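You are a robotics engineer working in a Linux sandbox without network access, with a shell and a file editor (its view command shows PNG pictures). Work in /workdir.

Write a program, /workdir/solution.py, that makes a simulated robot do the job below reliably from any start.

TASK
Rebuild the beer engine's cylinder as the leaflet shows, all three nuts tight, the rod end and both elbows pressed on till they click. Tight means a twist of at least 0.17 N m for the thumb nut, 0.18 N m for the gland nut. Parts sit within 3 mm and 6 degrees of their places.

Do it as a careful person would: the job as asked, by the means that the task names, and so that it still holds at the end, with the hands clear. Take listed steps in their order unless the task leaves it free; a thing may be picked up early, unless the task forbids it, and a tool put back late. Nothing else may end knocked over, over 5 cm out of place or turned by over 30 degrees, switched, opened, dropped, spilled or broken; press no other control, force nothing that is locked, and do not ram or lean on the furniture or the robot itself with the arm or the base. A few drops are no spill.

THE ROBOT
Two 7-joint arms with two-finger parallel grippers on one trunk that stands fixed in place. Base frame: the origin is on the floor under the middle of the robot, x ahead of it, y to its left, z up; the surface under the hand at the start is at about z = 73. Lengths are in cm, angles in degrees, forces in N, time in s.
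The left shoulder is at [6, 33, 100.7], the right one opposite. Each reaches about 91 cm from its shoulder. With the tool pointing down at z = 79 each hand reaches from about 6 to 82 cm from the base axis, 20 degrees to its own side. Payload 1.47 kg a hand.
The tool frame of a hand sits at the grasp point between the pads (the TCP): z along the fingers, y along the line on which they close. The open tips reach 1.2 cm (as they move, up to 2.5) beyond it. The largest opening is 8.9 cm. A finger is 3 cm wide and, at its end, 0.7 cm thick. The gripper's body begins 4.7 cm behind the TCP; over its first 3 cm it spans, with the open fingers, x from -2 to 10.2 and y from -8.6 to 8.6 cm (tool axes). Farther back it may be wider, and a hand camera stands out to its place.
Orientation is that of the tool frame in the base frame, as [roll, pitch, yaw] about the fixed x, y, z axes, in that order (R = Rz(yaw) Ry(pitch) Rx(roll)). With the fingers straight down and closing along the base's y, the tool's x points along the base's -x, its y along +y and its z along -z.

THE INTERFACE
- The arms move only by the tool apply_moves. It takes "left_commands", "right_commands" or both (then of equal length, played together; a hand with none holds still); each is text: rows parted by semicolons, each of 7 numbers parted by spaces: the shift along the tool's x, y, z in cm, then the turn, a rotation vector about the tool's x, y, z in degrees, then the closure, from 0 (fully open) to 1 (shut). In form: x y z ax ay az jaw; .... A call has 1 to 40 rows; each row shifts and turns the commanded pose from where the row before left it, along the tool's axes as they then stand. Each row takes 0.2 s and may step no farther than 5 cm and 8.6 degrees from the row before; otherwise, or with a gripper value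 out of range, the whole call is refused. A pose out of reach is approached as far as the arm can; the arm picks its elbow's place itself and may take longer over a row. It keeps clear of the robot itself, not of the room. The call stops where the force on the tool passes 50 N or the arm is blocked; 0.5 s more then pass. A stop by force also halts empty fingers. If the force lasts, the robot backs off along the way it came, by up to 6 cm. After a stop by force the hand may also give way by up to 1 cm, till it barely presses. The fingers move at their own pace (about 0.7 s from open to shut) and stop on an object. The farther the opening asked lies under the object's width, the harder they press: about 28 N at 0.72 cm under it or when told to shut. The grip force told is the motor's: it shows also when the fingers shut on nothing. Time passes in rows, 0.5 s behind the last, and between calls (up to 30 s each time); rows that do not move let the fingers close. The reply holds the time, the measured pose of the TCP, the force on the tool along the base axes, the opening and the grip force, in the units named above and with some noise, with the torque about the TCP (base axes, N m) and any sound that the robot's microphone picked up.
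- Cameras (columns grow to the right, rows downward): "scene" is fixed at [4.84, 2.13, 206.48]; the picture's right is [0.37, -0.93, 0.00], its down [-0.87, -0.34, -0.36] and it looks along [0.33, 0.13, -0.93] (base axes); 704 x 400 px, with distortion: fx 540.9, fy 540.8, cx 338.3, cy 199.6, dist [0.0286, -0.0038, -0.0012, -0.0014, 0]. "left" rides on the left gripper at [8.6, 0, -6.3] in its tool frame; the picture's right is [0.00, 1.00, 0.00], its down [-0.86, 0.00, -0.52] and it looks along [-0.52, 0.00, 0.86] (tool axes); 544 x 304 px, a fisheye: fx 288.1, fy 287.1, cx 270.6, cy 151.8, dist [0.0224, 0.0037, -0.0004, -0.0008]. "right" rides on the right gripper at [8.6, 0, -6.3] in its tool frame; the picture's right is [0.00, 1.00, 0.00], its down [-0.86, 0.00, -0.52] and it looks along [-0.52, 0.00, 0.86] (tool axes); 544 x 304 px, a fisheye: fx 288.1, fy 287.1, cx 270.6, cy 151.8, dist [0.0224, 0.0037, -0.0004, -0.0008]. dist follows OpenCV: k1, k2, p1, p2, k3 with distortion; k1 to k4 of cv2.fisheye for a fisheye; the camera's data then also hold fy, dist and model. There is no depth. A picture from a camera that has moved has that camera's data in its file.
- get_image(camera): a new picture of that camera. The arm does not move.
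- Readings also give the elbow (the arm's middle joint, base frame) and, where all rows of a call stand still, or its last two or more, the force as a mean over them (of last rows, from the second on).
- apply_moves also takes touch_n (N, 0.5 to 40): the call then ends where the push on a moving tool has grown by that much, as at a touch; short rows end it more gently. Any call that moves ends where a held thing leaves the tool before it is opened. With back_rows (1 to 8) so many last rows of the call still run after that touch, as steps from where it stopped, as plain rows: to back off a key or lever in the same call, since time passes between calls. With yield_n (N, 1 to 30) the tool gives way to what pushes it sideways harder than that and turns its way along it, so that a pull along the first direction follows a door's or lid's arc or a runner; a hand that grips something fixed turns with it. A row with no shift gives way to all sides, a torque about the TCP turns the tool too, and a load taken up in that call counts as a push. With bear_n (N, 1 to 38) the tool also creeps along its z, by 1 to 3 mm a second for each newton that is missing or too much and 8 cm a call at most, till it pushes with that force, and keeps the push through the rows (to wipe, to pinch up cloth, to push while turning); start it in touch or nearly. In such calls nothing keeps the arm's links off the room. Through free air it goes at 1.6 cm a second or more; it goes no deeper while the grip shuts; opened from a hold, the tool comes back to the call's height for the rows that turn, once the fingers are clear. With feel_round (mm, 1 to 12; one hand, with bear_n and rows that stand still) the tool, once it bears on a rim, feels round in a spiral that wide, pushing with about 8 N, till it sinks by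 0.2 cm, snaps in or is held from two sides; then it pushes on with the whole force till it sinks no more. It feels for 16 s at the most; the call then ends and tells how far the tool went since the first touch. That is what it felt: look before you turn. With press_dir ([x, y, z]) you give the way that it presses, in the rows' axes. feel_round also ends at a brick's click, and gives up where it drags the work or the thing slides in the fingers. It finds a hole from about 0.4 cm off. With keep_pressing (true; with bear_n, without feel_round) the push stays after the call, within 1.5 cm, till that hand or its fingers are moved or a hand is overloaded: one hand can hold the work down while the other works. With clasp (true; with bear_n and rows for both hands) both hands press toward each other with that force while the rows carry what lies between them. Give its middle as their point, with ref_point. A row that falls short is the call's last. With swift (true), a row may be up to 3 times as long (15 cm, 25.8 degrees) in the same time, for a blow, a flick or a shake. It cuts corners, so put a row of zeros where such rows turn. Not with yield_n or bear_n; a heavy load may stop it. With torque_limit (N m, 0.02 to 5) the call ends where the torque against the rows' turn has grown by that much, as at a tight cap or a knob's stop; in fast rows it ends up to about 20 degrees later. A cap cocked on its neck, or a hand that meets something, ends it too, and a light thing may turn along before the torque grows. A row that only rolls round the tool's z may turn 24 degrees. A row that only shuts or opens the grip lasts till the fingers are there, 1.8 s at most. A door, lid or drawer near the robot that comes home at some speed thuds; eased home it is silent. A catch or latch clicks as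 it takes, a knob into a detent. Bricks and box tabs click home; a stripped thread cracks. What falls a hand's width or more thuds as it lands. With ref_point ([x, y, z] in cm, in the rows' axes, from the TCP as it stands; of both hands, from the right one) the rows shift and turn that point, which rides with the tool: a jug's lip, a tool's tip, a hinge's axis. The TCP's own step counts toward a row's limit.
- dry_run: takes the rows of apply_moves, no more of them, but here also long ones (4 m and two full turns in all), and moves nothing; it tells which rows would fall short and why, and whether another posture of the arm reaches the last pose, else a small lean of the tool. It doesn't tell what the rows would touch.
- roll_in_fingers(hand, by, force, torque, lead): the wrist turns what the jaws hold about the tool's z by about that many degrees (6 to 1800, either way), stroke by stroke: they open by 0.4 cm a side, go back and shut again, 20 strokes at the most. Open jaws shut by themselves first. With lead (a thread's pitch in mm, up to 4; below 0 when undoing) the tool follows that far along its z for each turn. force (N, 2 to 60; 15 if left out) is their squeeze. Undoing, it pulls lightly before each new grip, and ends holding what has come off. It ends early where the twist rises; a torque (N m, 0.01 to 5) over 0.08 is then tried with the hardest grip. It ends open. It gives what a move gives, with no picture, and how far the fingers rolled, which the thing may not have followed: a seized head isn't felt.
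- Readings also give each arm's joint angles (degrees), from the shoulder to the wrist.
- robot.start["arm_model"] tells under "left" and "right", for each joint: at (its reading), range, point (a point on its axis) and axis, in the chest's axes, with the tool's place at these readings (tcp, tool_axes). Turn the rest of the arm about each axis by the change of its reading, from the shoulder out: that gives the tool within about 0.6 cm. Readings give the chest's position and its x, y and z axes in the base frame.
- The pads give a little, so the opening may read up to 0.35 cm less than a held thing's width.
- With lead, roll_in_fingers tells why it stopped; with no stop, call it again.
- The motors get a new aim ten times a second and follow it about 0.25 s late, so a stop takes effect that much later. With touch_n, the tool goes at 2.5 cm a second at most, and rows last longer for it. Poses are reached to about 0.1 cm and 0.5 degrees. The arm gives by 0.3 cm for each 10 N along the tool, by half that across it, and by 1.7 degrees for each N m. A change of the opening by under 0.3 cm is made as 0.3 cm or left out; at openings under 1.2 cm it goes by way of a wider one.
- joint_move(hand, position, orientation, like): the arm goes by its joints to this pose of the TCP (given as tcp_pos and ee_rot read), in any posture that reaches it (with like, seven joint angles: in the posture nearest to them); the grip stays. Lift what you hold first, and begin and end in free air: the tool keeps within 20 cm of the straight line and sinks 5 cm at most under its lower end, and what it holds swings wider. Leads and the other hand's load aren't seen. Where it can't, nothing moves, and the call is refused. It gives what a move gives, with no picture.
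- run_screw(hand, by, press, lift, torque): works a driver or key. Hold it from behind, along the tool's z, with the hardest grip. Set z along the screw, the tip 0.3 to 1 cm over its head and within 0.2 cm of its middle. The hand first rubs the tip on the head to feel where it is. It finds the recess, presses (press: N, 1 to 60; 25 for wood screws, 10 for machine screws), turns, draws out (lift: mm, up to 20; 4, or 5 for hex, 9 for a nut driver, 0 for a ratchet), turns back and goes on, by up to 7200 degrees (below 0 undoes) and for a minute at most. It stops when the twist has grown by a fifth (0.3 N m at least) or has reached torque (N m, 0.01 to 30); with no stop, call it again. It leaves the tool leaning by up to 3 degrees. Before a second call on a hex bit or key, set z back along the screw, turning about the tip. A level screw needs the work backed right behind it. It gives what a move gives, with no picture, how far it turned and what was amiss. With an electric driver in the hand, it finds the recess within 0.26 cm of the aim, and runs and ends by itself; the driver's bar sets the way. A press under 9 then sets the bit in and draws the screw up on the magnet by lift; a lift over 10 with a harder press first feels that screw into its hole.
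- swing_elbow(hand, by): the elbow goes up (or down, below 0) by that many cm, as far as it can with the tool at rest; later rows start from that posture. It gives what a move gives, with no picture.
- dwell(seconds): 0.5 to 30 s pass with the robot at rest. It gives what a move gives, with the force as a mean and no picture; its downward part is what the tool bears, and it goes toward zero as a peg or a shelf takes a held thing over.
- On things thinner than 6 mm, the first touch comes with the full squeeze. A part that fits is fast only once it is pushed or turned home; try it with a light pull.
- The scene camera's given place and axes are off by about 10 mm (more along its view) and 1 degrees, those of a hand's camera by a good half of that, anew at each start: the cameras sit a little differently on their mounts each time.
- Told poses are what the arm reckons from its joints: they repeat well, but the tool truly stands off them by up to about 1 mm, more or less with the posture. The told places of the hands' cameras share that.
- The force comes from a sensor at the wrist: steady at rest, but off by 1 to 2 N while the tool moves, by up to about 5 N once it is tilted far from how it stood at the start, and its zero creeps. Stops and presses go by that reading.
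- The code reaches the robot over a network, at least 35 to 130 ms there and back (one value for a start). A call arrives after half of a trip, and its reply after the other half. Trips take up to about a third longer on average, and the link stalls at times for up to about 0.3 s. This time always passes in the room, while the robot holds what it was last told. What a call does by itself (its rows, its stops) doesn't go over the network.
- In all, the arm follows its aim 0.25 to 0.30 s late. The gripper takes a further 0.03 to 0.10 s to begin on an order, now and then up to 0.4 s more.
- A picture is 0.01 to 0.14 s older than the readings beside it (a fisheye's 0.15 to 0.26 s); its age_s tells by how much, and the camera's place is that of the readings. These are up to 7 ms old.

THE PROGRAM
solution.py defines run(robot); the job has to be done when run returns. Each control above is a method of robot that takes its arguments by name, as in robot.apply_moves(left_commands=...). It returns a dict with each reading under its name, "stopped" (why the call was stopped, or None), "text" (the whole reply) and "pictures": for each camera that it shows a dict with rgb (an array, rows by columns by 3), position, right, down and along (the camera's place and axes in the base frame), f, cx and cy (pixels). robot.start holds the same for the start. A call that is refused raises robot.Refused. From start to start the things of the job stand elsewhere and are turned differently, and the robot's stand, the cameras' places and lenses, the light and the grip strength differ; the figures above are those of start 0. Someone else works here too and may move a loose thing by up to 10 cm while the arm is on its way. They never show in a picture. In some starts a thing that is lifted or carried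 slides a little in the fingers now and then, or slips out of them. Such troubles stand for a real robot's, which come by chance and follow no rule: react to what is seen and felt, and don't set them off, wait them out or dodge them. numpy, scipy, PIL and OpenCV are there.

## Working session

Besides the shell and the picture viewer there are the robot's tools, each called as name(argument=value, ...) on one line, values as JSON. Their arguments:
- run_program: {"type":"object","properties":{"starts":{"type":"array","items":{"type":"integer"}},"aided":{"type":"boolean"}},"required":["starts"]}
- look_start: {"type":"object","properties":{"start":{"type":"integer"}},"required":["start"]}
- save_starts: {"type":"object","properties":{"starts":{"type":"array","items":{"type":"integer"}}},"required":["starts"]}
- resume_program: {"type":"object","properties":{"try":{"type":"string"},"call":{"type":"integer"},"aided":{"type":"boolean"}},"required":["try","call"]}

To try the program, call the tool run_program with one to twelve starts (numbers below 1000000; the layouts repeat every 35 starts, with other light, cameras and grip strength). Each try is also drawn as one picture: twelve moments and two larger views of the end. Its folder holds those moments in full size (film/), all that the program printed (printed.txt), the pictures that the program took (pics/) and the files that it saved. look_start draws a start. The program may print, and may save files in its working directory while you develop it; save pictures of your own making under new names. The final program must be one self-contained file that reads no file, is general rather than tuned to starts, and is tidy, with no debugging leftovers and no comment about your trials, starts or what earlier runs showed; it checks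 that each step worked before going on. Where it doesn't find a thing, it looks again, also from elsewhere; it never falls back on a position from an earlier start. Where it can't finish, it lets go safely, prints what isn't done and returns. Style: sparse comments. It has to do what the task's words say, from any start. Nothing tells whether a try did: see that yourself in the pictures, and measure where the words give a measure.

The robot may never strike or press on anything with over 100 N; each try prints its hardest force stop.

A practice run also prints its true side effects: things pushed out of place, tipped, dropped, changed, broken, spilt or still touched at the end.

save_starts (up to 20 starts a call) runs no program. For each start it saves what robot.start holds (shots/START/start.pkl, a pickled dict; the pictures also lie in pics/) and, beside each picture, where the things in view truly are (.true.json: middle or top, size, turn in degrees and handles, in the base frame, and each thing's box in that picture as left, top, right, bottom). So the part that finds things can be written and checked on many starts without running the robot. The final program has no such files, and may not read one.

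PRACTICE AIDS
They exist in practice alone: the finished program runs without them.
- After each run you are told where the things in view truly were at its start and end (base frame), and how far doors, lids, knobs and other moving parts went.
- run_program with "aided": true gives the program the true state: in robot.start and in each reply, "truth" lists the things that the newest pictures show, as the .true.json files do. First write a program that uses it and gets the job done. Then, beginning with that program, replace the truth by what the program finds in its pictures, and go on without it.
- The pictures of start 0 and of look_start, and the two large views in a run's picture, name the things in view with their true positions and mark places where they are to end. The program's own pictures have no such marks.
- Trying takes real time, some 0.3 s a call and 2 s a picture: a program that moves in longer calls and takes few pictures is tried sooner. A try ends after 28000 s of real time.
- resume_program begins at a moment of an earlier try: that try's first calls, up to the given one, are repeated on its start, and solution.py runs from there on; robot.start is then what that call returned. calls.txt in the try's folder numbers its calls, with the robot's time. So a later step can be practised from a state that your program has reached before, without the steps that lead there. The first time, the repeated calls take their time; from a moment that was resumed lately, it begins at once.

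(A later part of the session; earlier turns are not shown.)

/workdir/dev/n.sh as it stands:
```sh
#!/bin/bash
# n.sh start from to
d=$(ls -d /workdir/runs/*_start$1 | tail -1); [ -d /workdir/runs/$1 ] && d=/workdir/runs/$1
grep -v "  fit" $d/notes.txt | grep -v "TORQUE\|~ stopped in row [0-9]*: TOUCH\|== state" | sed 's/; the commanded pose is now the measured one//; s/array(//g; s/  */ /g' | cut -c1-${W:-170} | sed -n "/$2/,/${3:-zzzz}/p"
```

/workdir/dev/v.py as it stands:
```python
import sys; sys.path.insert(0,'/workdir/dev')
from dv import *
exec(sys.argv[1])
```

run_program(starts=[4,6,9,10,14,15,21,22,3,24,30,2], aided=true)

```text
start 4: the program ran to its end; ended at 1545 s after 850 calls; force stops 0; side effects: none; picture: runs/033_start4/film.png
truly, at the start (base frame, cm): inlet valve middle [48.7, -31.8, 74.4], turned 110.0 degrees; barrel seal middle [47.5, 11.2, 73.3], turned -67.0 degrees; barrel seal middle [60.0, 32.8, 73.3], turned -138.0 degrees; cylinder barrel middle [49.0, 37.6, 78.9], turned 39.0 degrees; piston middle [64.7, 16.0, 83.5], turned -22.0 degrees; piston flap middle [53.1, 20.4, 73.4], turned -9.0 degrees; top end middle [70.1, -21.7, 75.2], turned 77.0 degrees; rod seal middle [52.6, 26.3, 73.5], turned 135.0 degrees; thumb nut middle [49.0, -20.8, 73.9], turned 12.0 degrees; thumb nut middle [58.4, -18.1, 73.9], turned -140.0 degrees; gland nut middle [65.4, 7.6, 74.0], turned 80.0 degrees; rod end middle [52.3, -15.4, 73.9], turned -47.0 degrees; inlet elbow middle [56.0, -33.6, 73.7], turned -49.0 degrees; outlet elbow middle [54.0, 3.0, 74.3], turned -78.0 degrees
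truly, at the end (base frame, cm): barrel seal middle [60.8, -3.0, 76.5], turned -130.0 degrees; cylinder barrel middle [60.9, -2.9, 82.1], turned -37.0 degrees; piston middle [60.8, -2.9, 86.7], turned -37.0 degrees; rod end middle [60.9, -3.1, 97.8], turned 120.0 degrees; inlet elbow middle [54.3, -3.0, 76.8], turned -88.0 degrees; outlet elbow middle [55.5, -3.0, 90.1], turned -89.0 degrees
all done
real 2259 cpu 114

start 6: the program ran to its end; ended at 1229 s after 669 calls; force stops 0; side effects: cyl inlet is still touched; picture: runs/033_start6/film.png
truly, at the start (base frame, cm): inlet valve middle [47.3, 42.8, 74.4], turned -122.0 degrees; barrel seal middle [57.7, -3.4, 73.3], turned 21.0 degrees; barrel seal middle [47.5, 34.1, 73.3], turned 35.0 degrees; cylinder barrel middle [70.3, 23.1, 78.9], turned 165.0 degrees; piston middle [66.3, 34.3, 83.5], turned -59.0 degrees; piston flap middle [78.5, 32.7, 73.4], turned -165.0 degrees; top end middle [75.1, -0.3, 75.2], turned -170.0 degrees; rod seal middle [79.7, 21.5, 73.5], turned 61.0 degrees; thumb nut middle [50.4, -3.8, 73.9], turned 68.0 degrees; thumb nut middle [52.9, 16.7, 73.9], turned 118.0 degrees; gland nut middle [51.2, 24.6, 74.0], turned -52.0 degrees; rod end middle [59.2, -14.2, 73.9], turned -92.0 degrees; inlet elbow middle [77.9, 20.2, 73.7], turned -37.0 degrees; outlet elbow middle [74.1, 13.5, 73.7], turned 160.0 degrees
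truly, at the end (base frame, cm): barrel seal middle [65.9, 12.1, 76.6], turned -41.0 degrees; barrel seal middle [65.9, 12.0, 87.7], turned -42.0 degrees; cylinder barrel middle [65.9, 12.0, 82.1], turned 75.0 degrees; piston middle [65.8, 12.0, 86.7], turned -74.0 degrees; piston flap middle [65.9, 12.0, 79.4], turned 135.0 degrees; top end middle [64.4, 12.0, 90.3], turned -90.0 degrees; thumb nut middle [65.8, 7.0, 90.4], turned -8.0 degrees; thumb nut middle [65.8, 17.0, 90.4], turned -145.0 degrees; gland nut middle [65.9, 12.0, 92.4], turned -72.0 degrees; rod end middle [59.2, -14.2, 73.9], turned -92.0 degrees; inlet elbow middle [77.9, 20.2, 76.7], turned -37.0 degrees; outlet elbow middle [49.9, -14.2, 73.7], turned 121.0 degrees; cylinder leaflet middle [94.7, 10.0, 86.3], turned -87.0 degrees
gland_nut: the gland nut has left the fingers
 [ 8.48e+61 -8.48e+60  1.21e+62]].
real 1828 cpu 133

start 9: the program ran to its end; ended at 1910 s after 1017 calls; force stops 0; side effects: none; picture: runs/033_start9/film.png
truly, at the start (base frame, cm): inlet valve middle [52.3, 32.2, 74.4], turned 177.0 degrees; barrel seal middle [68.6, 27.6, 73.3], turned 130.0 degrees; barrel seal middle [54.6, 25.3, 73.3], turned -157.0 degrees; cylinder barrel middle [77.6, 26.6, 78.9], turned -81.0 degrees; piston middle [68.2, 47.5, 83.5], turned 180.0 degrees; piston flap middle [54.1, 9.0, 73.4], turned -68.0 degrees; top end middle [58.5, -7.0, 75.2], turned -110.0 degrees; rod seal middle [76.9, 32.8, 73.5], turned 118.0 degrees; thumb nut middle [43.7, -0.9, 73.9], turned 174.0 degrees; thumb nut middle [46.7, -14.4, 73.9], turned -128.0 degrees; gland nut middle [70.9, -6.2, 74.0], turned -43.0 degrees; rod end middle [45.5, -5.3, 73.9], turned 170.0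 degrees; inlet elbow middle [40.9, 38.5, 73.7], turned -176.0 degrees; outlet elbow middle [75.8, 16.7, 73.7], turned -45.0 degrees
truly, at the end (base frame, cm): barrel seal middle [65.8, 12.0, 76.5], turned 5.0 degrees; cylinder barrel middle [65.8, 12.0, 82.1], turned -170.0 degrees; piston middle [65.8, 12.0, 86.7], turned 147.0 degrees; top end middle [64.4, 12.0, 90.3], turned -90.0 degrees; thumb nut middle [65.8, 17.0, 90.4], turned -83.0 degrees; thumb nut middle [65.8, 7.0, 90.4], turned -167.0 degrees; gland nut middle [65.9, 12.0, 92.4], turned -39.0 degrees; rod end middle [65.8, 12.0, 97.8], turned 45.0 degrees; inlet elbow middle [59.2, 12.0, 76.8], turned -88.0 degrees; outlet elbow middle [60.5, 12.0, 90.1], turned -89.0 degrees
upper_seal: the barrel seal does not sit right
rod_end: the rod end has left the fingers
all done
real 2520 cpu 161

start 10: the program ran to its end; ended at 1580 s after 855 calls; force stops 0; side effects: none; picture: runs/033_start10/film.png
truly, at the start (base frame, cm): inlet valve middle [52.0, 17.0, 74.4], turned 132.0 degrees; barrel seal middle [36.2, 34.8, 73.3], turned -23.0 degrees; barrel seal middle [47.4, 25.7, 73.3], turned -82.0 degrees; cylinder barrel middle [56.3, 29.2, 78.9], turned -68.0 degrees; piston middle [59.7, 19.0, 83.5], turned 103.0 degrees; piston flap middle [56.1, 7.4, 73.4], turned -14.0 degrees; top end middle [56.5, -18.5, 75.2], turned -172.0 degrees; rod seal middle [69.6, -2.0, 73.5], turned 39.0 degrees; thumb nut middle [42.4, -7.8, 73.9], turned 64.0 degrees; thumb nut middle [68.3, -12.8, 73.9], turned -138.0 degrees; gland nut middle [33.3, -23.5, 74.0], turned -118.0 degrees; rod end middle [44.2, -14.9, 73.9], turned 161.0 degrees; inlet elbow middle [42.6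, -22.8, 73.7], turned 126.0 degrees; outlet elbow middle [58.6, 7.6, 73.9], turned 56.0 degrees
truly, at the end (base frame, cm): barrel seal middle [55.9, -3.0, 76.5], turned -155.0 degrees; cylinder barrel middle [55.9, -3.0, 82.1], turned -129.0 degrees; piston middle [55.9, -3.0, 86.7], turned 77.0 degrees; piston flap middle [55.9, -3.0, 79.5], turned 149.0 degrees; top end middle [54.4, -3.0, 90.3], turned -90.0 degrees; thumb nut middle [55.8, 2.0, 90.4], turned 101.0 degrees; thumb nut middle [55.8, -8.0, 90.4], turned -81.0 degrees; gland nut middle [55.9, -3.0, 92.4], turned -99.0 degrees; rod end middle [55.9, -3.0, 97.8], turned 180.0 degrees; inlet elbow middle [49.3, -3.0, 76.8], turned -91.0 degrees; outlet elbow middle [50.5, -3.0, 90.1], turned -90.0 degrees
piston: the piston has left the fingers
inlet_elbow: the inlet elbow has left the fingers
all done
real 2205 cpu 116

start 14: the program ran to its end; ended at 1627 s after 754 calls; force stops 0; side effects: none; picture: runs/033_start14/film.png
truly, at the start (base frame, cm): inlet valve middle [52.7, 40.5, 74.4], turned 179.0 degrees; barrel seal middle [58.2, 21.6, 73.3], turned 94.0 degrees; barrel seal middle [50.1, 48.8, 73.3], turned -1.0 degrees; cylinder barrel middle [72.5, 9.9, 78.9], turned -96.0 degrees; piston middle [77.4, 28.7, 83.5], turned 155.0 degrees; piston flap middle [74.0, -4.4, 73.4], turned -159.0 degrees; top end middle [68.0, -14.5, 75.2], turned -175.0 degrees; rod seal middle [68.5, 27.9, 73.5], turned 27.0 degrees; thumb nut middle [37.0, -13.4, 73.9], turned -95.0 degrees; thumb nut middle [42.0, -14.2, 73.9], turned -71.0 degrees; gland nut middle [48.8, -13.7, 74.0], turned 168.0 degrees; rod end middle [57.6, -19.5, 73.9], turned -72.0 degrees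; inlet elbow middle [56.8, -7.9, 73.7], turned -110.0 degrees; outlet elbow middle [67.4, 10.2, 74.0], turned -13.0 degrees
truly, at the end (base frame, cm): barrel seal middle [60.9, 7.0, 76.5], turned 17.0 degrees; cylinder barrel middle [60.9, 7.1, 82.1], turned -171.0 degrees; piston middle [60.9, 7.0, 86.7], turned 122.0 degrees; piston flap middle [60.9, 7.0, 79.4], turned -168.0 degrees; top end middle [59.4, 7.0, 90.3], turned -90.0 degrees; thumb nut middle [60.8, 2.0, 90.4], turned -57.0 degrees; thumb nut middle [60.8, 12.0, 90.4], turned -24.0 degrees; gland nut middle [60.9, 6.9, 92.4], turned 170.0 degrees; rod end middle [57.6, -19.5, 73.9], turned -72.0 degrees; inlet elbow middle [54.3, 7.0, 76.8], turned -90.0 degrees; outlet elbow middle [67.4, 10.2, 74.0], turned -13.0 degrees; blue stopper middle [51.3, -63.5, 76.4], turned 90.0 degrees
outlet_elbow: no grip for the outlet elbow
outlet_elbow: no grip for the outlet elbow
outlet_elbow: no grip for the outlet elbow
outlet_elbow: no grip for the outlet elbow
outlet_elbow: no grip for the outlet elbow
outlet_elbow: no grip for the outlet elbow
NOT DONE outlet_elbow
real 2310 cpu 446

start 15: the program ran to its end; ended at 1222 s after 701 calls; force stops 0; side effects: none; picture: runs/033_start15/film.png
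truly, at the start (base frame, cm): inlet valve middle [60.3, 0.2, 74.4], turned 89.0 degrees; barrel seal middle [59.0, 29.1, 73.3], turned 139.0 degrees; barrel seal middle [42.4, 29.0, 73.3], turned -151.0 degrees; cylinder barrel middle [59.8, 38.1, 78.9], turned 86.0 degrees; piston middle [47.8, 39.9, 83.5], turned -175.0 degrees; piston flap middle [70.4, 4.5, 73.4], turned 114.0 degrees; top end middle [68.6, -10.5, 75.2], turned -13.0 degrees; rod seal middle [73.8, 14.9, 73.5], turned 18.0 degrees; thumb nut middle [44.0, -4.4, 73.9], turned 35.0 degrees; thumb nut middle [39.7, -9.9, 73.9], turned -18.0 degrees; gland nut middle [53.4, -1.5, 74.0], turned -79.0 degrees; rod end middle [48.7, 10.5, 73.9], turned -130.0 degrees; inlet elbow middle [41.5, 32.6, 74.0], turned 77.0 degrees; outlet elbow middle [35.3, 18.5, 73.7], turned -178.0 degrees
truly, at the end (base frame, cm): barrel seal middle [60.8, 12.0, 76.6], turned 50.0 degrees; cylinder barrel middle [60.9, 12.0, 82.2], turned 26.0 degrees; piston middle [60.8, 11.9, 86.7], turned 152.0 degrees; top end middle [59.4, 12.0, 90.3], turned -90.0 degrees; thumb nut middle [60.8, 17.0, 90.4], turned 107.0 degrees; thumb nut middle [60.8, 7.0, 90.4], turned -89.0 degrees; gland nut middle [60.9, 12.0, 92.4], turned -41.0 degrees; rod end middle [48.7, 10.5, 73.9], turned -130.0 degrees; inlet elbow middle [54.3, 12.0, 76.8], turned -88.0 degrees; outlet elbow middle [35.3, 18.5, 73.7], turned -178.0 degrees; blue stopper middle [51.3, -58.5, 76.4], turned 90.0 degrees
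inlet_elbow: no grip for the inlet elbow
inlet_elbow: no grip for the inlet elbow
inlet_elbow: no grip for the inlet elbow
inlet_elbow: no grip for the inlet elbow
inlet_elbow: no grip for the inlet elbow
inlet_elbow: no grip for the inlet elbow
NOT DONE inlet_elbow
real 1712 cpu 84

start 21: the program ran to its end; ended at 779 s after 397 calls; force stops 0; side effects: none; picture: runs/033_start21/film.png
truly, at the start (base frame, cm): inlet valve middle [63.9, 35.4, 74.4], turned -53.0 degrees; barrel seal middle [40.5, 31.9, 73.3], turned -33.0 degrees; barrel seal middle [51.2, 33.4, 73.3], turned -163.0 degrees; cylinder barrel middle [51.0, 16.7, 78.9], turned 83.0 degrees; piston middle [58.6, 21.4, 83.5], turned -125.0 degrees; piston flap middle [70.2, 15.0, 73.4], turned -124.0 degrees; top end middle [71.0, -20.2, 75.2], turned -147.0 degrees; rod seal middle [37.5, 14.0, 73.5], turned -30.0 degrees; thumb nut middle [72.0, -9.2, 73.9], turned -138.0 degrees; thumb nut middle [45.3, -26.6, 73.9], turned 5.0 degrees; gland nut middle [44.1, -18.6, 74.0], turned 59.0 degrees; rod end middle [48.0, 0.0, 73.9], turned 147.0 degrees; inlet elbow middle [55.2, -1.4, 74.3], turned -9.0 degrees; outlet elbow middle [45.1, -6.1, 73.7], turned 172.0 degrees
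truly, at the end (base frame, cm): inlet valve middle [60.8, 2.0, 76.3], turned 7.0 degrees; barrel seal middle [40.5, 31.9, 73.3], turned -33.0 degrees; barrel seal middle [60.8, 2.1, 76.6], turned 109.0 degrees; cylinder barrel middle [60.8, 2.1, 82.2], turned 38.0 degrees; piston middle [55.5, 3.4, 76.7], turned -137.0 degrees; piston flap middle [70.2, 15.0, 73.4], turned -124.0 degrees; top end middle [71.0, -20.2, 75.2], turned -147.0 degrees; rod seal middle [37.5, 14.0, 73.5], turned -30.0 degrees; thumb nut middle [72.0, -9.2, 73.9], turned -138.0 degrees; thumb nut middle [45.3, -26.6, 73.9], turned 5.0 degrees; gland nut middle [44.1, -18.6, 74.0], turned 59.0 degrees; rod end middle [48.0, 0.0, 73.9], turned 147.0 degrees; inlet elbow middle [52.8, -14.1, 73.7], turned 89.0 degrees; outlet elbow middle [45.1, -6.1, 73.7], turned 172.0 degrees
piston: the piston has left the fingers
piston: not found: piston
piston: not found: piston
piston: not found: piston
piston: not found: piston
piston: not found: piston
NOT DONE piston
real 819 cpu 100

start 22: the program ran to its end; ended at 1715 s after 902 calls; force stops 0; side effects: cyl seal on the floor; picture: runs/033_start22/film.png
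truly, at the start (base frame, cm): inlet valve middle [65.7, 20.6, 74.4], turned -34.0 degrees; barrel seal middle [35.0, 25.2, 73.3], turned 5.0 degrees; barrel seal middle [44.2, 21.5, 73.3], turned -48.0 degrees; cylinder barrel middle [48.0, 30.3, 78.9], turned -2.0 degrees; piston middle [56.6, 30.0, 83.5], turned -157.0 degrees; piston flap middle [66.2, 2.0, 73.4], turned 83.0 degrees; top end middle [57.7, -10.8, 75.2], turned -138.0 degrees; rod seal middle [61.8, 28.8, 73.5], turned -6.0 degrees; thumb nut middle [59.2, 21.8, 73.9], turned -163.0 degrees; thumb nut middle [40.1, 2.3, 73.9], turned 106.0 degrees; gland nut middle [44.4, -7.3, 74.0], turned 78.0 degrees; rod end middle [32.4, -15.7, 73.9], turned 175.0 degrees; inlet elbow middle [54.2, 24.2, 73.7], turned 98.0 degrees; outlet elbow middle [50.1, 11.6, 74.3], turned -58.0 degrees
truly, at the end (base frame, cm): barrel seal middle [22.0, -59.4, 0.3], turned 108.0 degrees; cylinder barrel middle [55.7, 7.0, 82.1], turned -93.0 degrees; piston middle [55.8, 7.0, 86.7], turned 172.0 degrees; piston flap middle [55.8, 6.9, 79.4], turned 87.0 degrees; top end middle [54.4, 7.0, 90.2], turned -90.0 degrees; thumb nut middle [55.8, 2.0, 90.3], turned -176.0 degrees; thumb nut middle [55.8, 12.0, 90.4], turned -165.0 degrees; gland nut middle [55.9, 6.9, 92.4], turned 95.0 degrees; rod end middle [55.8, 7.0, 97.8], turned 105.0 degrees; inlet elbow middle [49.3, 7.0, 76.8], turned -89.0 degrees; outlet elbow middle [50.5, 7.0, 90.0], turned -90.0 degrees; blue stopper middle [46.3, -63.5, 76.4], turned 90.0 degrees
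all done
real 2387 cpu 217

start 3: the program ran to its end; ended at 1587 s after 856 calls; force stops 0; side effects: none; picture: runs/033_start3/film.png
truly, at the start (base frame, cm): inlet valve middle [47.4, -0.5, 75.0], turned 146.0 degrees; barrel seal middle [47.5, 8.5, 73.3], turned -67.0 degrees; barrel seal middle [38.1, 25.1, 73.3], turned 81.0 degrees; cylinder barrel middle [62.2, 28.1, 78.9], turned 26.0 degrees; piston middle [63.7, -2.4, 83.5], turned -145.0 degrees; piston flap middle [29.8, 5.4, 73.4], turned 6.0 degrees; top end middle [58.1, -26.2, 75.2], turned -110.0 degrees; rod seal middle [65.6, 8.1, 73.5], turned 85.0 degrees; thumb nut middle [60.6, -13.5, 73.9], turned -75.0 degrees; thumb nut middle [38.5, -19.5, 73.9], turned 151.0 degrees; gland nut middle [39.7, -26.9, 74.0], turned 27.0 degrees; rod end middle [40.8, -35.5, 73.9], turned -149.0 degrees; inlet elbow middle [45.8, -19.7, 73.7], turned 33.0 degrees; outlet elbow middle [27.1, 5.7, 74.2], turned 170.0 degrees
truly, at the end (base frame, cm): barrel seal middle [50.9, -8.0, 76.5], turned -127.0 degrees; cylinder barrel middle [50.8, -8.0, 82.1], turned -30.0 degrees; piston middle [50.8, -7.9, 86.7], turned -144.0 degrees; top end middle [49.4, -8.0, 90.3], turned -90.0 degrees; thumb nut middle [50.8, -3.0, 90.4], turned 109.0 degrees; thumb nut middle [50.8, -13.0, 90.4], turned 92.0 degrees; gland nut middle [50.9, -8.0, 92.4], turned -101.0 degrees; rod end middle [50.8, -7.9, 97.9], turned 150.0 degrees; inlet elbow middle [44.3, -8.0, 76.8], turned -89.0 degrees; outlet elbow middle [45.5, -8.0, 90.1], turned -90.0 degrees
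gland_nut: the gland nut has left the fingers
all done
real 2165 cpu 176

start 24: the program ran to its end; ended at 1748 s after 929 calls; force stops 0; side effects: none; picture: runs/033_start24/film.png
truly, at the start (base frame, cm): inlet valve middle [48.5, 21.6, 74.4], turned 119.0 degrees; barrel seal middle [51.2, 28.6, 73.3], turned 154.0 degrees; barrel seal middle [65.1, 24.4, 73.3], turned 128.0 degrees; cylinder barrel middle [71.8, 11.0, 78.9], turned 41.0 degrees; piston middle [42.0, 30.8, 83.5], turned -78.0 degrees; piston flap middle [57.3, 38.4, 73.4], turned 146.0 degrees; top end middle [63.7, -12.0, 75.2], turned 17.0 degrees; rod seal middle [55.1, 20.2, 73.5], turned -45.0 degrees; thumb nut middle [74.1, 3.9, 73.9], turned 74.0 degrees; thumb nut middle [46.9, 7.4, 73.9], turned -30.0 degrees; gland nut middle [44.4, -19.3, 74.0], turned 23.0 degrees; rod end middle [61.2, -2.4, 73.9], turned -87.0 degrees; inlet elbow middle [35.9, 30.9, 73.7], turned -72.0 degrees; outlet elbow middle [48.8, 31.1, 74.1], turned 143.0 degrees
truly, at the end (base frame, cm): barrel seal middle [60.9, 7.1, 76.5], turned 54.0 degrees; cylinder barrel middle [60.9, 7.1, 82.1], turned -3.0 degrees; piston middle [60.9, 7.1, 86.7], turned -108.0 degrees; top end middle [59.4, 7.0, 90.3], turned -90.0 degrees; thumb nut middle [60.8, 2.0, 90.4], turned 99.0 degrees; thumb nut middle [60.8, 12.0, 90.4], turned -33.0 degrees; gland nut middle [60.8, 7.0, 92.4], turned 49.0 degrees; rod end middle [60.9, 7.1, 97.8], turned 138.0 degrees; inlet elbow middle [54.2, 7.0, 76.8], turned -88.0 degrees; outlet elbow middle [55.5, 7.0, 90.1], turned -89.0 degrees; blue stopper middle [51.3, -63.5, 76.4], turned 90.0 degrees
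top_end: the top end does not go in
all done
real 2579 cpu 112

start 30: the program ran to its end; ended at 1818 s after 996 calls; force stops 0; side effects: none; picture: runs/033_start30/film.png
truly, at the start (base frame, cm): inlet valve middle [44.0, 27.5, 74.4], turned 71.0 degrees; barrel seal middle [51.4, 26.7, 73.3], turned -12.0 degrees; barrel seal middle [48.4, 39.0, 73.3], turned -177.0 degrees; cylinder barrel middle [56.6, 48.1, 78.9], turned 29.0 degrees; piston middle [37.8, 41.5, 83.5], turned 171.0 degrees; piston flap middle [65.6, 26.3, 73.4], turned -14.0 degrees; top end middle [62.2, -5.7, 75.2], turned 5.0 degrees; rod seal middle [63.2, 34.1, 73.5], turned -108.0 degrees; thumb nut middle [54.9, -15.0, 73.9], turned -43.0 degrees; thumb nut middle [47.7, 3.7, 73.9], turned 78.0 degrees; gland nut middle [46.8, -5.1, 74.0], turned -171.0 degrees; rod end middle [41.0, 2.2, 73.9], turned 73.0 degrees; inlet elbow middle [36.3, -15.9, 73.7], turned -51.0 degrees; outlet elbow middle [37.9, -10.3, 73.7], turned -55.0 degrees
truly, at the end (base frame, cm): barrel seal middle [60.9, 12.0, 76.5], turned -102.0 degrees; cylinder barrel middle [60.9, 12.0, 82.1], turned -47.0 degrees; piston middle [60.9, 12.0, 86.7], turned 143.0 degrees; top end middle [59.4, 12.0, 90.3], turned -91.0 degrees; thumb nut middle [60.8, 7.0, 90.4], turned -110.0 degrees; thumb nut middle [60.8, 17.0, 90.4], turned 100.0 degrees; gland nut middle [60.8, 12.0, 92.4], turned -153.0 degrees; rod end middle [61.0, 12.0, 97.8], turned 180.0 degrees; inlet elbow middle [54.2, 12.0, 76.8], turned -90.0 degrees; outlet elbow middle [55.5, 12.1, 90.1], turned -91.0 degrees; blue stopper middle [51.3, -58.5, 76.4], turned 90.0 degrees; red stopper middle [51.3, -64.5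, 76.4], turned 90.0 degrees
flap: the piston flap does not go in
all done
real 2544 cpu 169

start 2: the program ran to its end; ended at 1130 s after 624 calls; force stops 0; side effects: none; picture: runs/033_start2/film.png
truly, at the start (base frame, cm): inlet valve middle [55.7, -53.2, 74.4], turned -31.0 degrees; barrel seal middle [68.4, -28.6, 73.3], turned -131.0 degrees; barrel seal middle [83.9, -29.0, 73.3], turned 157.0 degrees; cylinder barrel middle [67.7, -2.0, 78.9], turned 38.0 degrees; piston middle [58.6, -14.7, 83.5], turned -4.0 degrees; piston flap middle [66.1, -51.8, 73.4], turned 79.0 degrees; top end middle [39.6, -52.5, 75.2], turned -137.0 degrees; rod seal middle [60.5, -25.8, 73.5], turned 96.0 degrees; thumb nut middle [64.6, -58.1, 73.9], turned -115.0 degrees; thumb nut middle [34.0, -45.0, 73.9], turned -118.0 degrees; gland nut middle [55.7, -23.1, 74.0], turned -48.0 degrees; rod end middle [55.0, -61.4, 73.9], turned -92.0 degrees; inlet elbow middle [38.6, -36.8, 73.7], turned 166.0 degrees; outlet elbow middle [23.2, -45.6, 73.7], turned 4.0 degrees
truly, at the end (base frame, cm): inlet valve middle [58.6, -41.6, 76.3], turned 14.0 degrees; barrel seal middle [58.6, -41.6, 76.5], turned -86.0 degrees; cylinder barrel middle [58.6, -41.6, 82.1], turned 23.0 degrees; piston middle [58.6, -41.6, 86.7], turned -35.0 degrees; piston flap middle [58.5, -41.6, 79.4], turned -1.0 degrees; top end middle [57.6, -40.6, 90.3], turned -135.0 degrees; rod seal middle [58.6, -41.6, 92.5], turned 85.0 degrees; thumb nut middle [62.1, -38.1, 90.4], turned 17.0 degrees; thumb nut middle [55.0, -45.1, 90.4], turned -57.0 degrees; gland nut middle [58.6, -41.6, 92.4], turned -88.0 degrees; rod end middle [55.0, -61.4, 73.9], turned -92.0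 degrees; inlet elbow middle [53.9, -37.0, 76.8], turned -132.0 degrees; outlet elbow middle [23.2, -45.6, 73.7], turned 4.0 degrees
inlet_elbow: no grip for the inlet elbow
inlet_elbow: no grip for the inlet elbow
inlet_elbow: no grip for the inlet elbow
inlet_elbow: no grip for the inlet elbow
inlet_elbow: no grip for the inlet elbow
inlet_elbow: no grip for the inlet elbow
NOT DONE inlet_elbow
real 1607 cpu 59
```

```bash
cd /workdir && W=140 dev/n.sh 6 "# clear" "# lower" | head -14; W=140 dev/n.sh 6 "# inlet" | cut -c1-140 | head -40
```

```text
[46] # clear_the_way
[46] aside inlet elbow None (12.1,8.1,-0.5-1.9 y-37 t90)
[46] trouble no way to press the inlet elbow
[57] sought [('inlet elbow', [12.1, 8. , 0.7]), 90, '(12.1,8.1,-0.5-1.9 y-37 t90)')] merit 0.64 n 202
[57] aside inlet elbow None (12.1,8.1,-0.5-1.9 y-37 t90)
[57] trouble no way to press the inlet elbow
[67] sought [('inlet elbow', [12.2, 8. , 0.7]), 90, '(12.1,8.1,-0.5-1.9 y-37 t90)')] merit 0.66 n 198
[67] aside outlet elbow ('left', 'lean 1 w3.3 g4.4 c0.5 s5.2') (8.3,1.4,-0.5-1.9 y160 t90)
[75] close True 3.27 22.8 err [-0.02 0.03 -0.05] tilt 90/90
[78] hold err [-0.02 -0.02 0.07] tilt 90/90
[81] lower 0.04 [-0.06 -0.16 0.72] err [ 0.05 -0.02 -0.03] tilt 89/90
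[83] # lower_seal
[660] # inlet_elbow
[660] aside inlet elbow ('left', 'lean 35 w3.3 g4.4 c0.9 s8.2') (12.1,8.1,-0.5-1.9 y-37 t90)
[660] move inlet elbow left p90 w3.3 s8.2 via [-17.8 -15.8 0.9]
[668] close True 3.27 24.3 err [-0.18 0.08 0. ] tilt 90/90
[669] Traceback (most recent call last):
 File "solution.py", line 2893, in run
 _run(r)
 ~~~~^^^
 File "solution.py", line 2766, in run
 if not cell.do(name, step):
 ~~~~~~~^^^^^^^^^^^^
 File "solution.py", line 2735, in do
 step(*parts)
 ~~~~^^^^^^^^
 File "solution.py", line 2710, in inlet_elbow
 self.elbow(part, INLET_X, SEAT)
 ~~~~~~~~~~^^^^^^^^^^^^^^^^^^^^^
 File "solution.py", line 2697, in elbow
 move, goal = self.deliver(part, seat)
 ~~~~~~~~~~~~^^^^^^^^^^^^
 File "solution.py", line 2224, in deliver
 goal = self.bring(move)
 File "solution.py", line 2157, in bring
 hand.travel(over)
 ~~~~~~~~~~~^^^^^^
 File "solution.py", line 974, in travel
 reply = self.follow(path, still=2)
 File "solution.py", line 2972, in _tfollow
 r = _follow(self, poses, *a, **k)
 File "solution.py", line 752, in follow
 return self.play(self.rows(poses, self.aim) + [self.row()] * still, **how)
 ~~~~~~~~~^^^^^^^^^^^^^^^^^
 File "solution.py", line 747, in rows
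 rows.append(self.row(D, opening))
 ~~~~~~~~^^^^^^^^^^^^
 File "solution.py", line 721, in row
 return [*D[:3, 3], *turn_of(D[:3, :3]), float(np.clip(1 - opening / WIDEST, 0, 1))]
 ~~~~~~~^^^^^^^^^^^
 File "solution.py", line 31, in turn_of
 return Rotation.from_matrix(R).as_rotvec(degrees=True)
```

```bash
cd /workdir && W=140 dev/n.sh 15 "# inlet" | head -24;  W=140 dev/n.sh 2 "# inlet" | head -24; W=140 dev/n.sh 22 "# lower" "# piston" | head -24
```

```text
[632] # inlet_elbow
[632] move inlet elbow right p55 w3.3 s5.1 via [-20. 0. 1.1]
[645] close True 3.32 23.2 err [ 0.19 0.12 -0.01] tilt 90/90
[648] hold err [ 0.08 -0.05 0.16] tilt 1/0
[653] lower 0.42 [-0.21 -0.18 -0.11] err [ 0.05 -0.11 0.2 ] tilt 0/0
[655] move inlet elbow right p-34 w1.8 s1.7 
[665] close True 1.8 20.3 err [-0.09 -0.05 0.04] tilt 0/1
[668] hold err [-0.07 -0.09 0. ] tilt 0/0
[672] lower 0.29 [1.05 0.66 0.15] err [-0.11 0.02 0.04] tilt 0/0
[676] press True 0.16:0 0.12:3 0.11:5 0.11:2 err [-0.1 -0.03 0.02] tilt 0/0
[679] seated inlet elbow (-6.6,0.1,2.2-5.5 y-88 t0) saw ([ 0.02, -0.01, 0.21]), 'tilt 0 yaw 1.7') merit 0.62 n 88
[693] ~ heard: snap
[696] press True 0.26:4 0.26:8 0.25:12 0.23:16 0.18:18 0.17:22 0.17:26 0.10:28 0.13:4 0.15:2 0.15:1 
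[700] seated inlet elbow (-6.5,0.1,2.1-5.4 y-88 t0) saw ([-0. , -0. , 0.13]), 'tilt 0 yaw 154.7') merit 0.71 n 76
[700] trouble no grip for the inlet elbow
[700] !! inlet_elbow: no grip for the inlet elbow
[700] trouble no grip for the inlet elbow
[700] !! inlet_elbow: no grip for the inlet elbow
[700] trouble no grip for the inlet elbow
[700] !! inlet_elbow: no grip for the inlet elbow
[700] trouble no grip for the inlet elbow
[700] !! inlet_elbow: no grip for the inlet elbow
[700] trouble no grip for the inlet elbow
[700] !! inlet_elbow: no grip for the inlet elbow
[564] # inlet_elbow
[564] move inlet elbow right p55 w3.3 s4.3 via [-20. -0. 1.1]
[574] close True 3.32 23.7 err [ 0.04 0.12 -0. ] tilt 90/90
[577] hold err [-0.03 -0.01 0.14] tilt 1/0
[581] lower 0.48 [-0.29 -0.16 0.08] err [-0.03 0. 0.17] tilt 1/0
[583] move inlet elbow right p-34 w1.8 s1.9 
[591] close True 1.8 25.1 err [0.11 0.11 0.05] tilt 0/0
[594] hold err [-0.02 0.04 0.04] tilt 0/0
[599] lower 0.16 [ 0.23 -0.46 0.2 ] err [-0.04 0.02 0.03] tilt 0/0
[601] press True 0.16:4 0.16:3 err [-0.01 0.02 0.03] tilt 0/0
[604] seated inlet elbow (-6.6,0.1,2.2-5.5 y-87 t0) saw ([0. , 0. , 0.2]), 'tilt 0 yaw 2.0') merit 0.64 n 81
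[617] ~ heard: snap
[619] press True 0.25:6 0.23:11 0.22:16 0.19:19 0.10:25 0.12:4 0.14:3 
[623] seated inlet elbow (-6.6,0.1,2.1-5.4 y-87 t0) saw ([-0.01, -0.03, 0.1 ]), 'tilt 1 yaw -158.7') merit 0.72 n 69
[623] trouble no grip for the inlet elbow
[623] !! inlet_elbow: no grip for the inlet elbow
[623] trouble no grip for the inlet elbow
[623] !! inlet_elbow: no grip for the inlet elbow
[623] trouble no grip for the inlet elbow
[623] !! inlet_elbow: no grip for the inlet elbow
[623] trouble no grip for the inlet elbow
[623] !! inlet_elbow: no grip for the inlet elbow
[623] trouble no grip for the inlet elbow
[623] !! inlet_elbow: no grip for the inlet elbow
[77] # lower_seal
[77] move barrel seal right p0 w0.9 s3.7 
[90] close True 0.89 27.8 err [-0.02 0.03 0.09] tilt 0/0
[93] hold err [0.01 0.02 0.02] tilt 0/0
[97] lower 0.22 [-0.07 -0.07 2.05] err [-0. 0.04 0.01] tilt 0/0
[100] seated barrel seal (-0.0,0.0,3.4-4.2 y13 t0) saw ([ 0.01, -0.02, 0.25]), 'tilt 1 yaw 0.0') merit 0.66 n 180
[112] ~ stopped in row 3: the held thing left the tool
[114] press True 0.18:4 0.05:6 -0.04:8 -0.05:13 -0.08:17 -0.05:0 -0.05:4 -0.02:2 
[119] seated barrel seal (0.1,0.0,3.2-3.9 y13 t0) saw ([ 0.01, 0.03, -0.06]), 'tilt 0 yaw -0.0') merit 0.71 n 231
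[119] # valve
[119] move inlet valve left p0 w1.4 s3.6 
[140] sought [('inlet valve', [12.9, 7.6, 1.1]), 110, '(12.9,7.6,-0.9-3.2 y51 t111)')] merit 0.63 n 153
[140] aside inlet valve None (12.9,7.6,-0.9-3.2 y51 t111)
[140] move inlet valve left p98 w2.3 s9.5 via [-10.5 13.9 0.4]
[148] close False 3.36 0.1 
[148] aside inlet valve ('left', 'lean 35 w2.3 g2.8 c1.2 s3.6') (12.9,7.6,-0.9-3.2 y51 t111)
[148] move inlet valve left p76 w2.3 s3.6 via [-20. 0. 0.8]
[156] close True 2.23 24.4 err [ 0.06 -0.08 -0.02] tilt 110/110
[159] hold err [-0.01 0.03 -0.05] tilt 0/0
[164] lower 1.76 [ 0. 0.1 -0.05] err [ 0.01 0.02 -0.06] tilt 0/0
[166] move inlet valve right p0 w1.4 s3.2 
[179] close True 1.4 24.3 err [0.03 0.06 0.06] tilt 0/3
[182] hold err [-0.04 0.15 0.04] tilt 3/0
[186] lower 1.12 [-0.09 -0.45 -0.5 ] err [-0.01 0.1 0.07] tilt 3/0
```

```bash
cd /workdir && W=140 dev/n.sh 22 "# valve" "# first" | tail -n +14 | head -40; python3 dev/v.py "truths(22,'barrel seal',186,400)" | cut -c1-150 | head -30
```

```text
[182] hold err [-0.04 0.15 0.04] tilt 3/0
[186] lower 1.12 [-0.09 -0.45 -0.5 ] err [-0.01 0.1 0.07] tilt 3/0
[205] press True 1.15:6 0.94:10 0.86:14 0.72:18 0.45:19 0.14:19 -0.04:21 -0.04:25 -0.06:27 -0.14:30 -0.17:32 -0.15:-1 -0.15:0 -0.14:2 -0.14:
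[210] seated inlet valve (-0.0,0.0,1.8-4.7 y-64 t0) saw ([ 0.01, -0. , -0.03]), 'tilt 0 yaw -0.0') merit 0.72 n 58
[210] # barrel
[210] move barrel left p0 w5.4 s4.1 
[223] close True 5.33 24.1 err [-0.01 0.04 0.02] tilt 0/0
[225] hold err [ 0.04 0.05 -0.01] tilt 0/0
[228] hold err [ 0. -0.04 0.08] tilt 0/0
[231] lower -0.08 [0.21 0.11 1.41] err [-0.02 -0.03 0.02] tilt 0/0
[236] press True -0.09:6 -0.08:11 -0.10:14 -0.10:4 -0.12:2 err [ 0.04 -0.04 0.06] tilt 0/0
[239] seated barrel (-0.0,0.0,3.2-15.0 y-92 t0) saw ([ 0. , 0.03, -0.09]), 'tilt 0 yaw -0.0') merit 0.30 n 295
[239] # piston
[239] move piston left p0 w1.0 s4.2 
[247] close True 1.0 27.6 err [ 0.03 -0. -0. ] tilt 0/0
[249] hold err [ 0.02 -0.02 -0.02] tilt 0/0
[252] hold err [ 0.02 -0.06 0.02] tilt 0/0
[256] lower 0.00 [-0.66 0.09 2.86] err [ 0.02 -0.06 -0.01] tilt 0/0
[259] seated piston (-0.0,0.0,3.2-24.2 y172 t0) saw ([ 0.01, -0.02, -0.02]), 'tilt 0 yaw 0.0') merit 0.48 n 213
[259] # flap
[265] tip [-0.07 0.01 0. ] (-0.0,0.0,3.2-24.2 y172 t0)
[265] move piston flap right p0 w3.4 s4.1 
[269] ~ heard: thud
[270] ~ heard: thud, thud
[278] close True 3.29 7.4 err [0.04 0.11 0.09] tilt 0/0
[281] hold err [0.07 0.1 0.12] tilt 0/0
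[285] lower 18.00 [ 0.01 0.02 -0.03] err [0.02 0.08 0.08] tilt 12/0
[287] hold err [0.04 0.06 0.07] tilt 12/11
[289] hold err [0.04 0.07 0.11] tilt 2/0
[292] lower 12.77 [-0.17 -0.1 0.16] err [0.07 0.05 0.12] tilt 1/0
[293] ~ heard: thud
[295] seated piston flap (-0.0,-0.1,6.0-6.8 y87 t0) saw None merit 0.25 n 58
[301] seated piston flap (-0.0,-0.1,6.0-6.8 y87 t0) saw ([0.05, 0.07, 0.06]), 'tilt 1 yaw 0.0') merit 0.00 n 0
[301] # upper_seal
[301] move barrel seal right p50 w0.6 s2.2 
[309] close True 0.48 26.3 err [-0.09 0.02 0.08] tilt 1/0
[312] hold err [ 0.02 0. -0.05] tilt 1/0
[316] lower 0.64 [ 0.07 -0.03 0.81] err [-0.01 0.02 -0.04] tilt 1/0
[319] seated barrel seal (-0.1,0.0,14.3-15.0 y66 t0) saw ([ 0.02, -0.12, -0.05]), 'tilt 2 yaw -0.0') merit 0.87 n 192
[333] press True -0.02:4 -0.02:8 -0.02:11 -0.03:16 -0.01:3 -0.01:3 
186 apply_moves [([35.0, 25.2, 73.3], 5.0, 0), ([55.9, 7.0, 76.5], 13.0, 0)]
206 apply_moves [([35.0, 25.2, 73.3], 5.0, 0), ([55.9, 7.0, 76.6], 13.0, 0)]
207 apply_moves [([35.0, 25.2, 73.3], 5.0, 0), ([55.7, 7.0, 76.6], 14.0, 1)]
209 apply_moves [([35.0, 25.2, 73.3], 5.0, 0), ([55.8, 6.9, 83.2], 14.0, 3)]
210 get_image [([35.0, 25.2, 73.3], 5.0, 0), ([55.7, 6.9, 83.2], 14.0, 3)]
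211 apply_moves [([35.0, 25.2, 73.3], 5.0, 0), ([30.1, -42.9, 107.2], 24.0, 3)]
212 joint_move [([35.0, 25.2, 73.3], 5.0, 0), ([30.2, -43.0, 107.3], 24.0, 3)]
213 apply_moves [([35.0, 25.2, 73.3], 5.0, 0), ([30.1, -42.8, 107.3], 23.0, 3)]
251 apply_moves [([35.0, 25.2, 73.3], 5.0, 0), ([30.1, -42.9, 107.3], 23.0, 3)]
253 apply_moves [([35.0, 25.2, 73.3], 5.0, 0), ([30.1, -42.8, 107.3], 23.0, 3)]
257 apply_moves [([35.0, 25.2, 73.3], 5.0, 0), ([30.1, -42.9, 107.3], 23.0, 3)]
269 apply_moves [([35.0, 25.2, 73.3], 5.0, 0), ([31.8, -48.9, 36.1], 116.0, 41)]
270 apply_moves [([35.0, 25.2, 73.3], 5.0, 0), ([22.0, -59.4, 0.3], 108.0, 180)]
309 apply_moves [([35.0, 25.2, 73.4], 7.0, 1), ([22.0, -59.4, 0.3], 108.0, 180)]
310 apply_moves [([34.9, 25.2, 76.4], 7.0, 1), ([22.0, -59.4, 0.3], 108.0, 180)]
311 apply_moves [([55.8, 6.9, 99.1], 66.0, 1), ([22.0, -59.4, 0.3], 108.0, 180)]
313 apply_moves [([55.8, 7.2, 98.0], 66.0, 1), ([22.0, -59.4, 0.3], 108.0, 180)]
314 apply_moves [([55.8, 7.1, 98.0], 66.0, 1), ([22.0, -59.4, 0.3], 108.0, 180)]
316 apply_moves [([55.8, 7.0, 88.3], 66.0, 1), ([22.0, -59.4, 0.3], 108.0, 180)]
317 apply_moves [([55.7, 7.0, 87.7], 66.0, 0), ([22.0, -59.4, 0.3], 108.0, 180)]
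328 apply_moves [([55.7, 7.0, 87.7], 65.0, 0), ([22.0, -59.4, 0.3], 108.0, 180)]
330 apply_moves [([55.7, 7.0, 87.7], 66.0, 0), ([22.0, -59.4, 0.3], 108.0, 180)]
332 apply_moves [([55.6, 7.0, 87.7], 65.0, 0), ([22.0, -59.4, 0.3], 108.0, 180)]
334 apply_moves [([55.7, 7.0, 87.7], 65.0, 0), ([22.0, -59.4, 0.3], 108.0, 180)]
361 apply_moves [([55.7, 7.1, 87.7], 65.0, 0), ([22.0, -59.4, 0.3], 108.0, 180)]
362 apply_moves [([55.7, 7.0, 87.7], 65.0, 0), ([22.0, -59.4, 0.3], 108.0, 180)]
364 apply_moves [([55.6, 7.0, 87.7], 65.0, 0), ([22.0, -59.4, 0.3], 108.0, 180)]
365 apply_moves [([55.7, 7.0, 87.7], 65.0, 0), ([22.0, -59.4, 0.3], 108.0, 180)]
```

```bash
cd /workdir && python3 dev/v.py "
ims=[]
for k,n in ((15,700),(2,623)):
    c,sh=cell_of(k,'14'); s=sh[n]; ims.append(s.rgb[::-1,::-1,::-1]); p=part_of(c,'inlet elbow'); ims+=draw_on([s],p,c.base.pose@shift(INLET_X,0,2.1),300)
tile(ims)"
```

```text
(no output)
```

View /tmp/m.png

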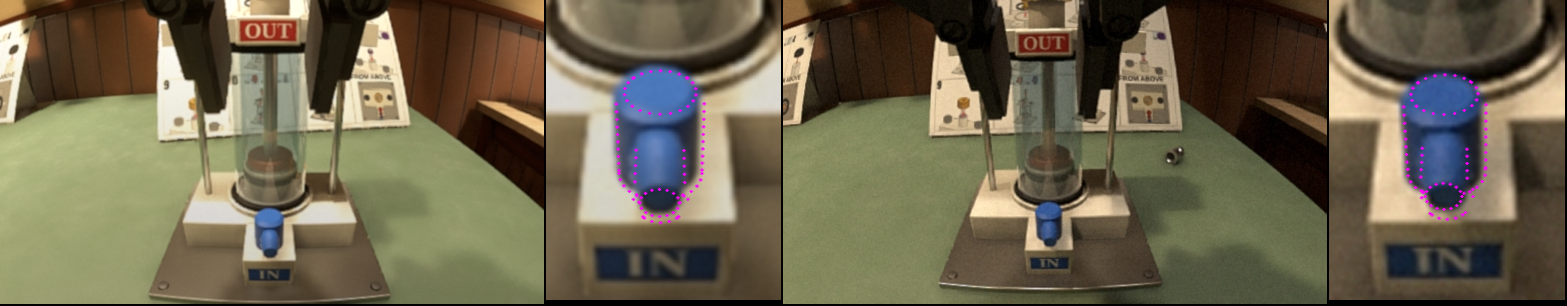

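```bash
cd /workdir && python3 dev/v.py "calls(22,205,209,'right')" | cut -c1-150; W=140 dev/n.sh 14 "# clear" "# lower" | head -24; W=140 dev/n.sh 14 "# outlet" | head -8; W=140 dev/n.sh 21 "# piston" | head -8; python3 dev/v.py "
truths(21,'piston',185,215)
c,sh=cell_of(21,'05'); ks=[k for k in sh if k>190][:5]; ims=[sh[k].rgb[::-1,::-1,::-1] for k in ks[2:]]
c,sh=cell_of(14,'01'); k2=[k for k in sh if k>50][:4]; ims+=[sh[k].rgb[::-1,::-1,::-1] for k in k2[1:]]
tile(ims,labels=ks[2:]+k2[1:])" | tail -5
```

```text
205 apply 3  [55.75  6.91 79.08] [-180.    -0.1   60.1] op 1.4 23.8 F [1.7, 1.7, 2.3] M [0.07, -0.11, -0.01] 
206 apply 1  [55.69  6.79 78.93] [-179.8    0.6   60.1] op 2.04 0.0 F [1.6, 0.3, 1.5] M [-0.01, -0.03, 0.01] 
207 apply 16 {'touch_n': 6} [55.6   6.79 79.11] [-179.8    0.6   60.1] op 2.08 0.1 F [-0.3, 0.0, 0.3] M [0.09, -0.09, -0.01] STOP
208 apply 1  [55.62  6.78 79.01] [-179.8    0.6   60.1] op 2.64 0.0 F [0.0, 0.4, -1.7] M [0.04, -0.08, -0.01] 
209 apply 16 {'touch_n': 6} [55.64  6.72 85.84] [-179.7   -0.1   60.1] op 2.64 0.1 F [-0.3, 0.0, 0.0] M [0.0, -0.04, -0.02] 
[50] # clear_the_way
[50] aside outlet elbow None (6.6,3.1,-0.2-2.3 y-13 t90)
[50] trouble no grip for the outlet elbow
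[59] sought [('outlet elbow', [6.7, 3.2, 1.1]), 93, '(6.6,3.1,-0.2-2.3 y-13 t90)')] merit 0.69 n 214
[59] aside outlet elbow None (6.6,3.1,-0.2-2.3 y-13 t90)
[59] trouble no grip for the outlet elbow
[69] sought [('outlet elbow', [6.6, 3.3, 1. ]), 90, '(6.6,3.1,-0.2-2.3 y-13 t90)')] merit 0.72 n 207
[69] # lower_seal
[684] # outlet_elbow
[684] aside outlet elbow None (6.6,3.1,-0.2-2.3 y-13 t90)
[684] no move
[684] trouble no grip for the outlet elbow
[684] !! outlet_elbow: no grip for the outlet elbow
[697] sought [('outlet elbow', [6.7, 3.3, 1. ]), 84, '(6.6,3.1,-0.2-2.3 y-13 t90)')] merit 0.68 n 187
[697] aside outlet elbow None (6.6,3.1,-0.2-2.3 y-13 t90)
[697] no move
[195] # piston
[195] move piston left p10 w1.0 s4.1 
[203] close True 0.96 28.1 err [ 0.12 -0.02 -0.01] tilt 0/0
[205] hold err [ 0.1 -0.08 -0.02] tilt 0/0
[207] ~ stopped in row 5: the held thing left the tool
[207] trouble the piston has left the fingers
[207] !! piston: the piston has left the fingers
[252] trouble not found: piston
185 apply_moves [([58.6, 21.4, 83.5], -125.0, 0)]
203 apply_moves [([58.6, 21.5, 83.5], -125.0, 0)]
204 apply_moves [([58.6, 21.4, 86.5], -125.0, 0)]
207 apply_moves [([55.7, 3.3, 78.0], -160.0, 82)]
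208 apply_moves [([55.5, 3.4, 76.7], -137.0, 80)]
```

View /tmp/m.png

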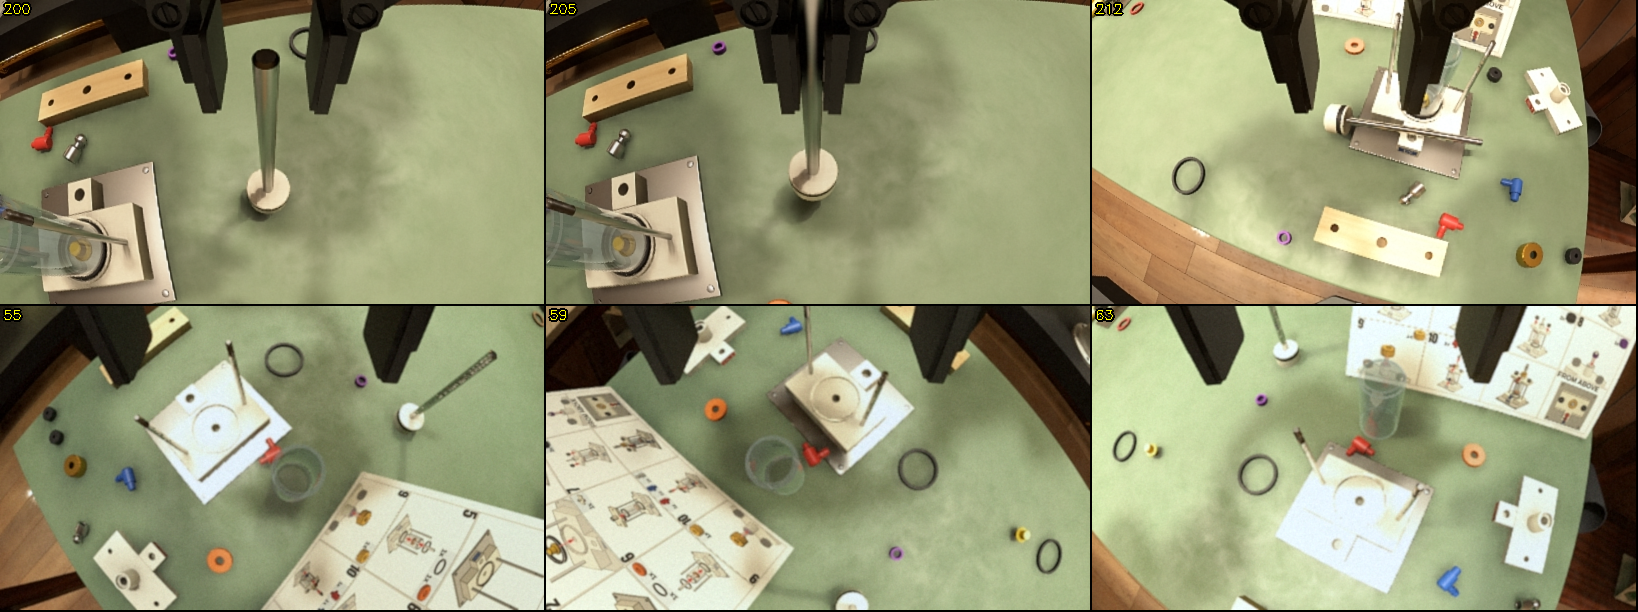

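```bash
cd /workdir && ls; ls dev dev/keep | tr '\n' ' '; find . -iname "*leaf*" | head; ls runs | head -8; ls runs/00[12]*/pics | head -40 | tr '\n' ' '
```

```text
__pycache__
dev
pics
runs
shots
solution.py
src
start0
dev: build.sh col1.py crop.py dv.py ed.py fake.py keep lib0.py logger.py m1.py m2.py m3.py m4.py m_survey.py meas1.py meas2.py meas3.py meas4.py meas5.py mkhold.py mont.py n.sh off.py off2.py offall.sh steps.py t1.py t10.py t11.py t12.py t13.py t14.py t2.py t3.py t4.py t5.py t6.py t7.py t8.py t9.py tbar.py tcal.py tflap.py tnut.py tri.py tsurvey.py tyaw.py v.py x1.py x2.py x_lib.py xbot.py yaw_cases.pkl  dev/keep: fix.pkl sv_35.pkl sv_36.pkl sv_37.pkl sv_38.pkl sv_39.pkl sv_40.pkl sv_41.pkl sv_42.pkl sv_43.pkl sv_44.pkl sv_45.pkl sv_46.pkl sv_47.pkl v27 v29 v30 v31 v32 v33 ./runs/004_start0/leaf_1_0.pkl
./runs/004_start0/leaf_3_0.pkl
./runs/004_start0/leaf_2_1.pkl
./runs/004_start0/leaf_2_0.pkl
./runs/004_start0/leaf_1_1.pkl
./runs/004_start0/leaf_1_2.pkl
./runs/004_start0/leaf_0_1.pkl
./runs/004_start0/leaf_0_2.pkl
./runs/004_start0/leaf_0_0.pkl
./runs/004_start0/leaf_3_2.pkl
004_start0
005_start0
006_start0
007_start35
008_start36
008_start37
008_start38
008_start39ls: cannot access 'runs/00[12]*/pics': No such file or directory
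```

```bash
cd /workdir && python3 dev/v.py "
ims=[]
for n in ('0_0','1_0','0_1'):
    c=pickle.load(open(f'/workdir/runs/004_start0/leaf_{n}.pkl','rb')); ims.append(cv2.resize(c['rgb'][::-1,::-1,::-1][:,110:430],None,fx=1.9,fy=1.9,interpolation=cv2.INTER_CUBIC))
tile(ims)"
```

```text
(no output)
```

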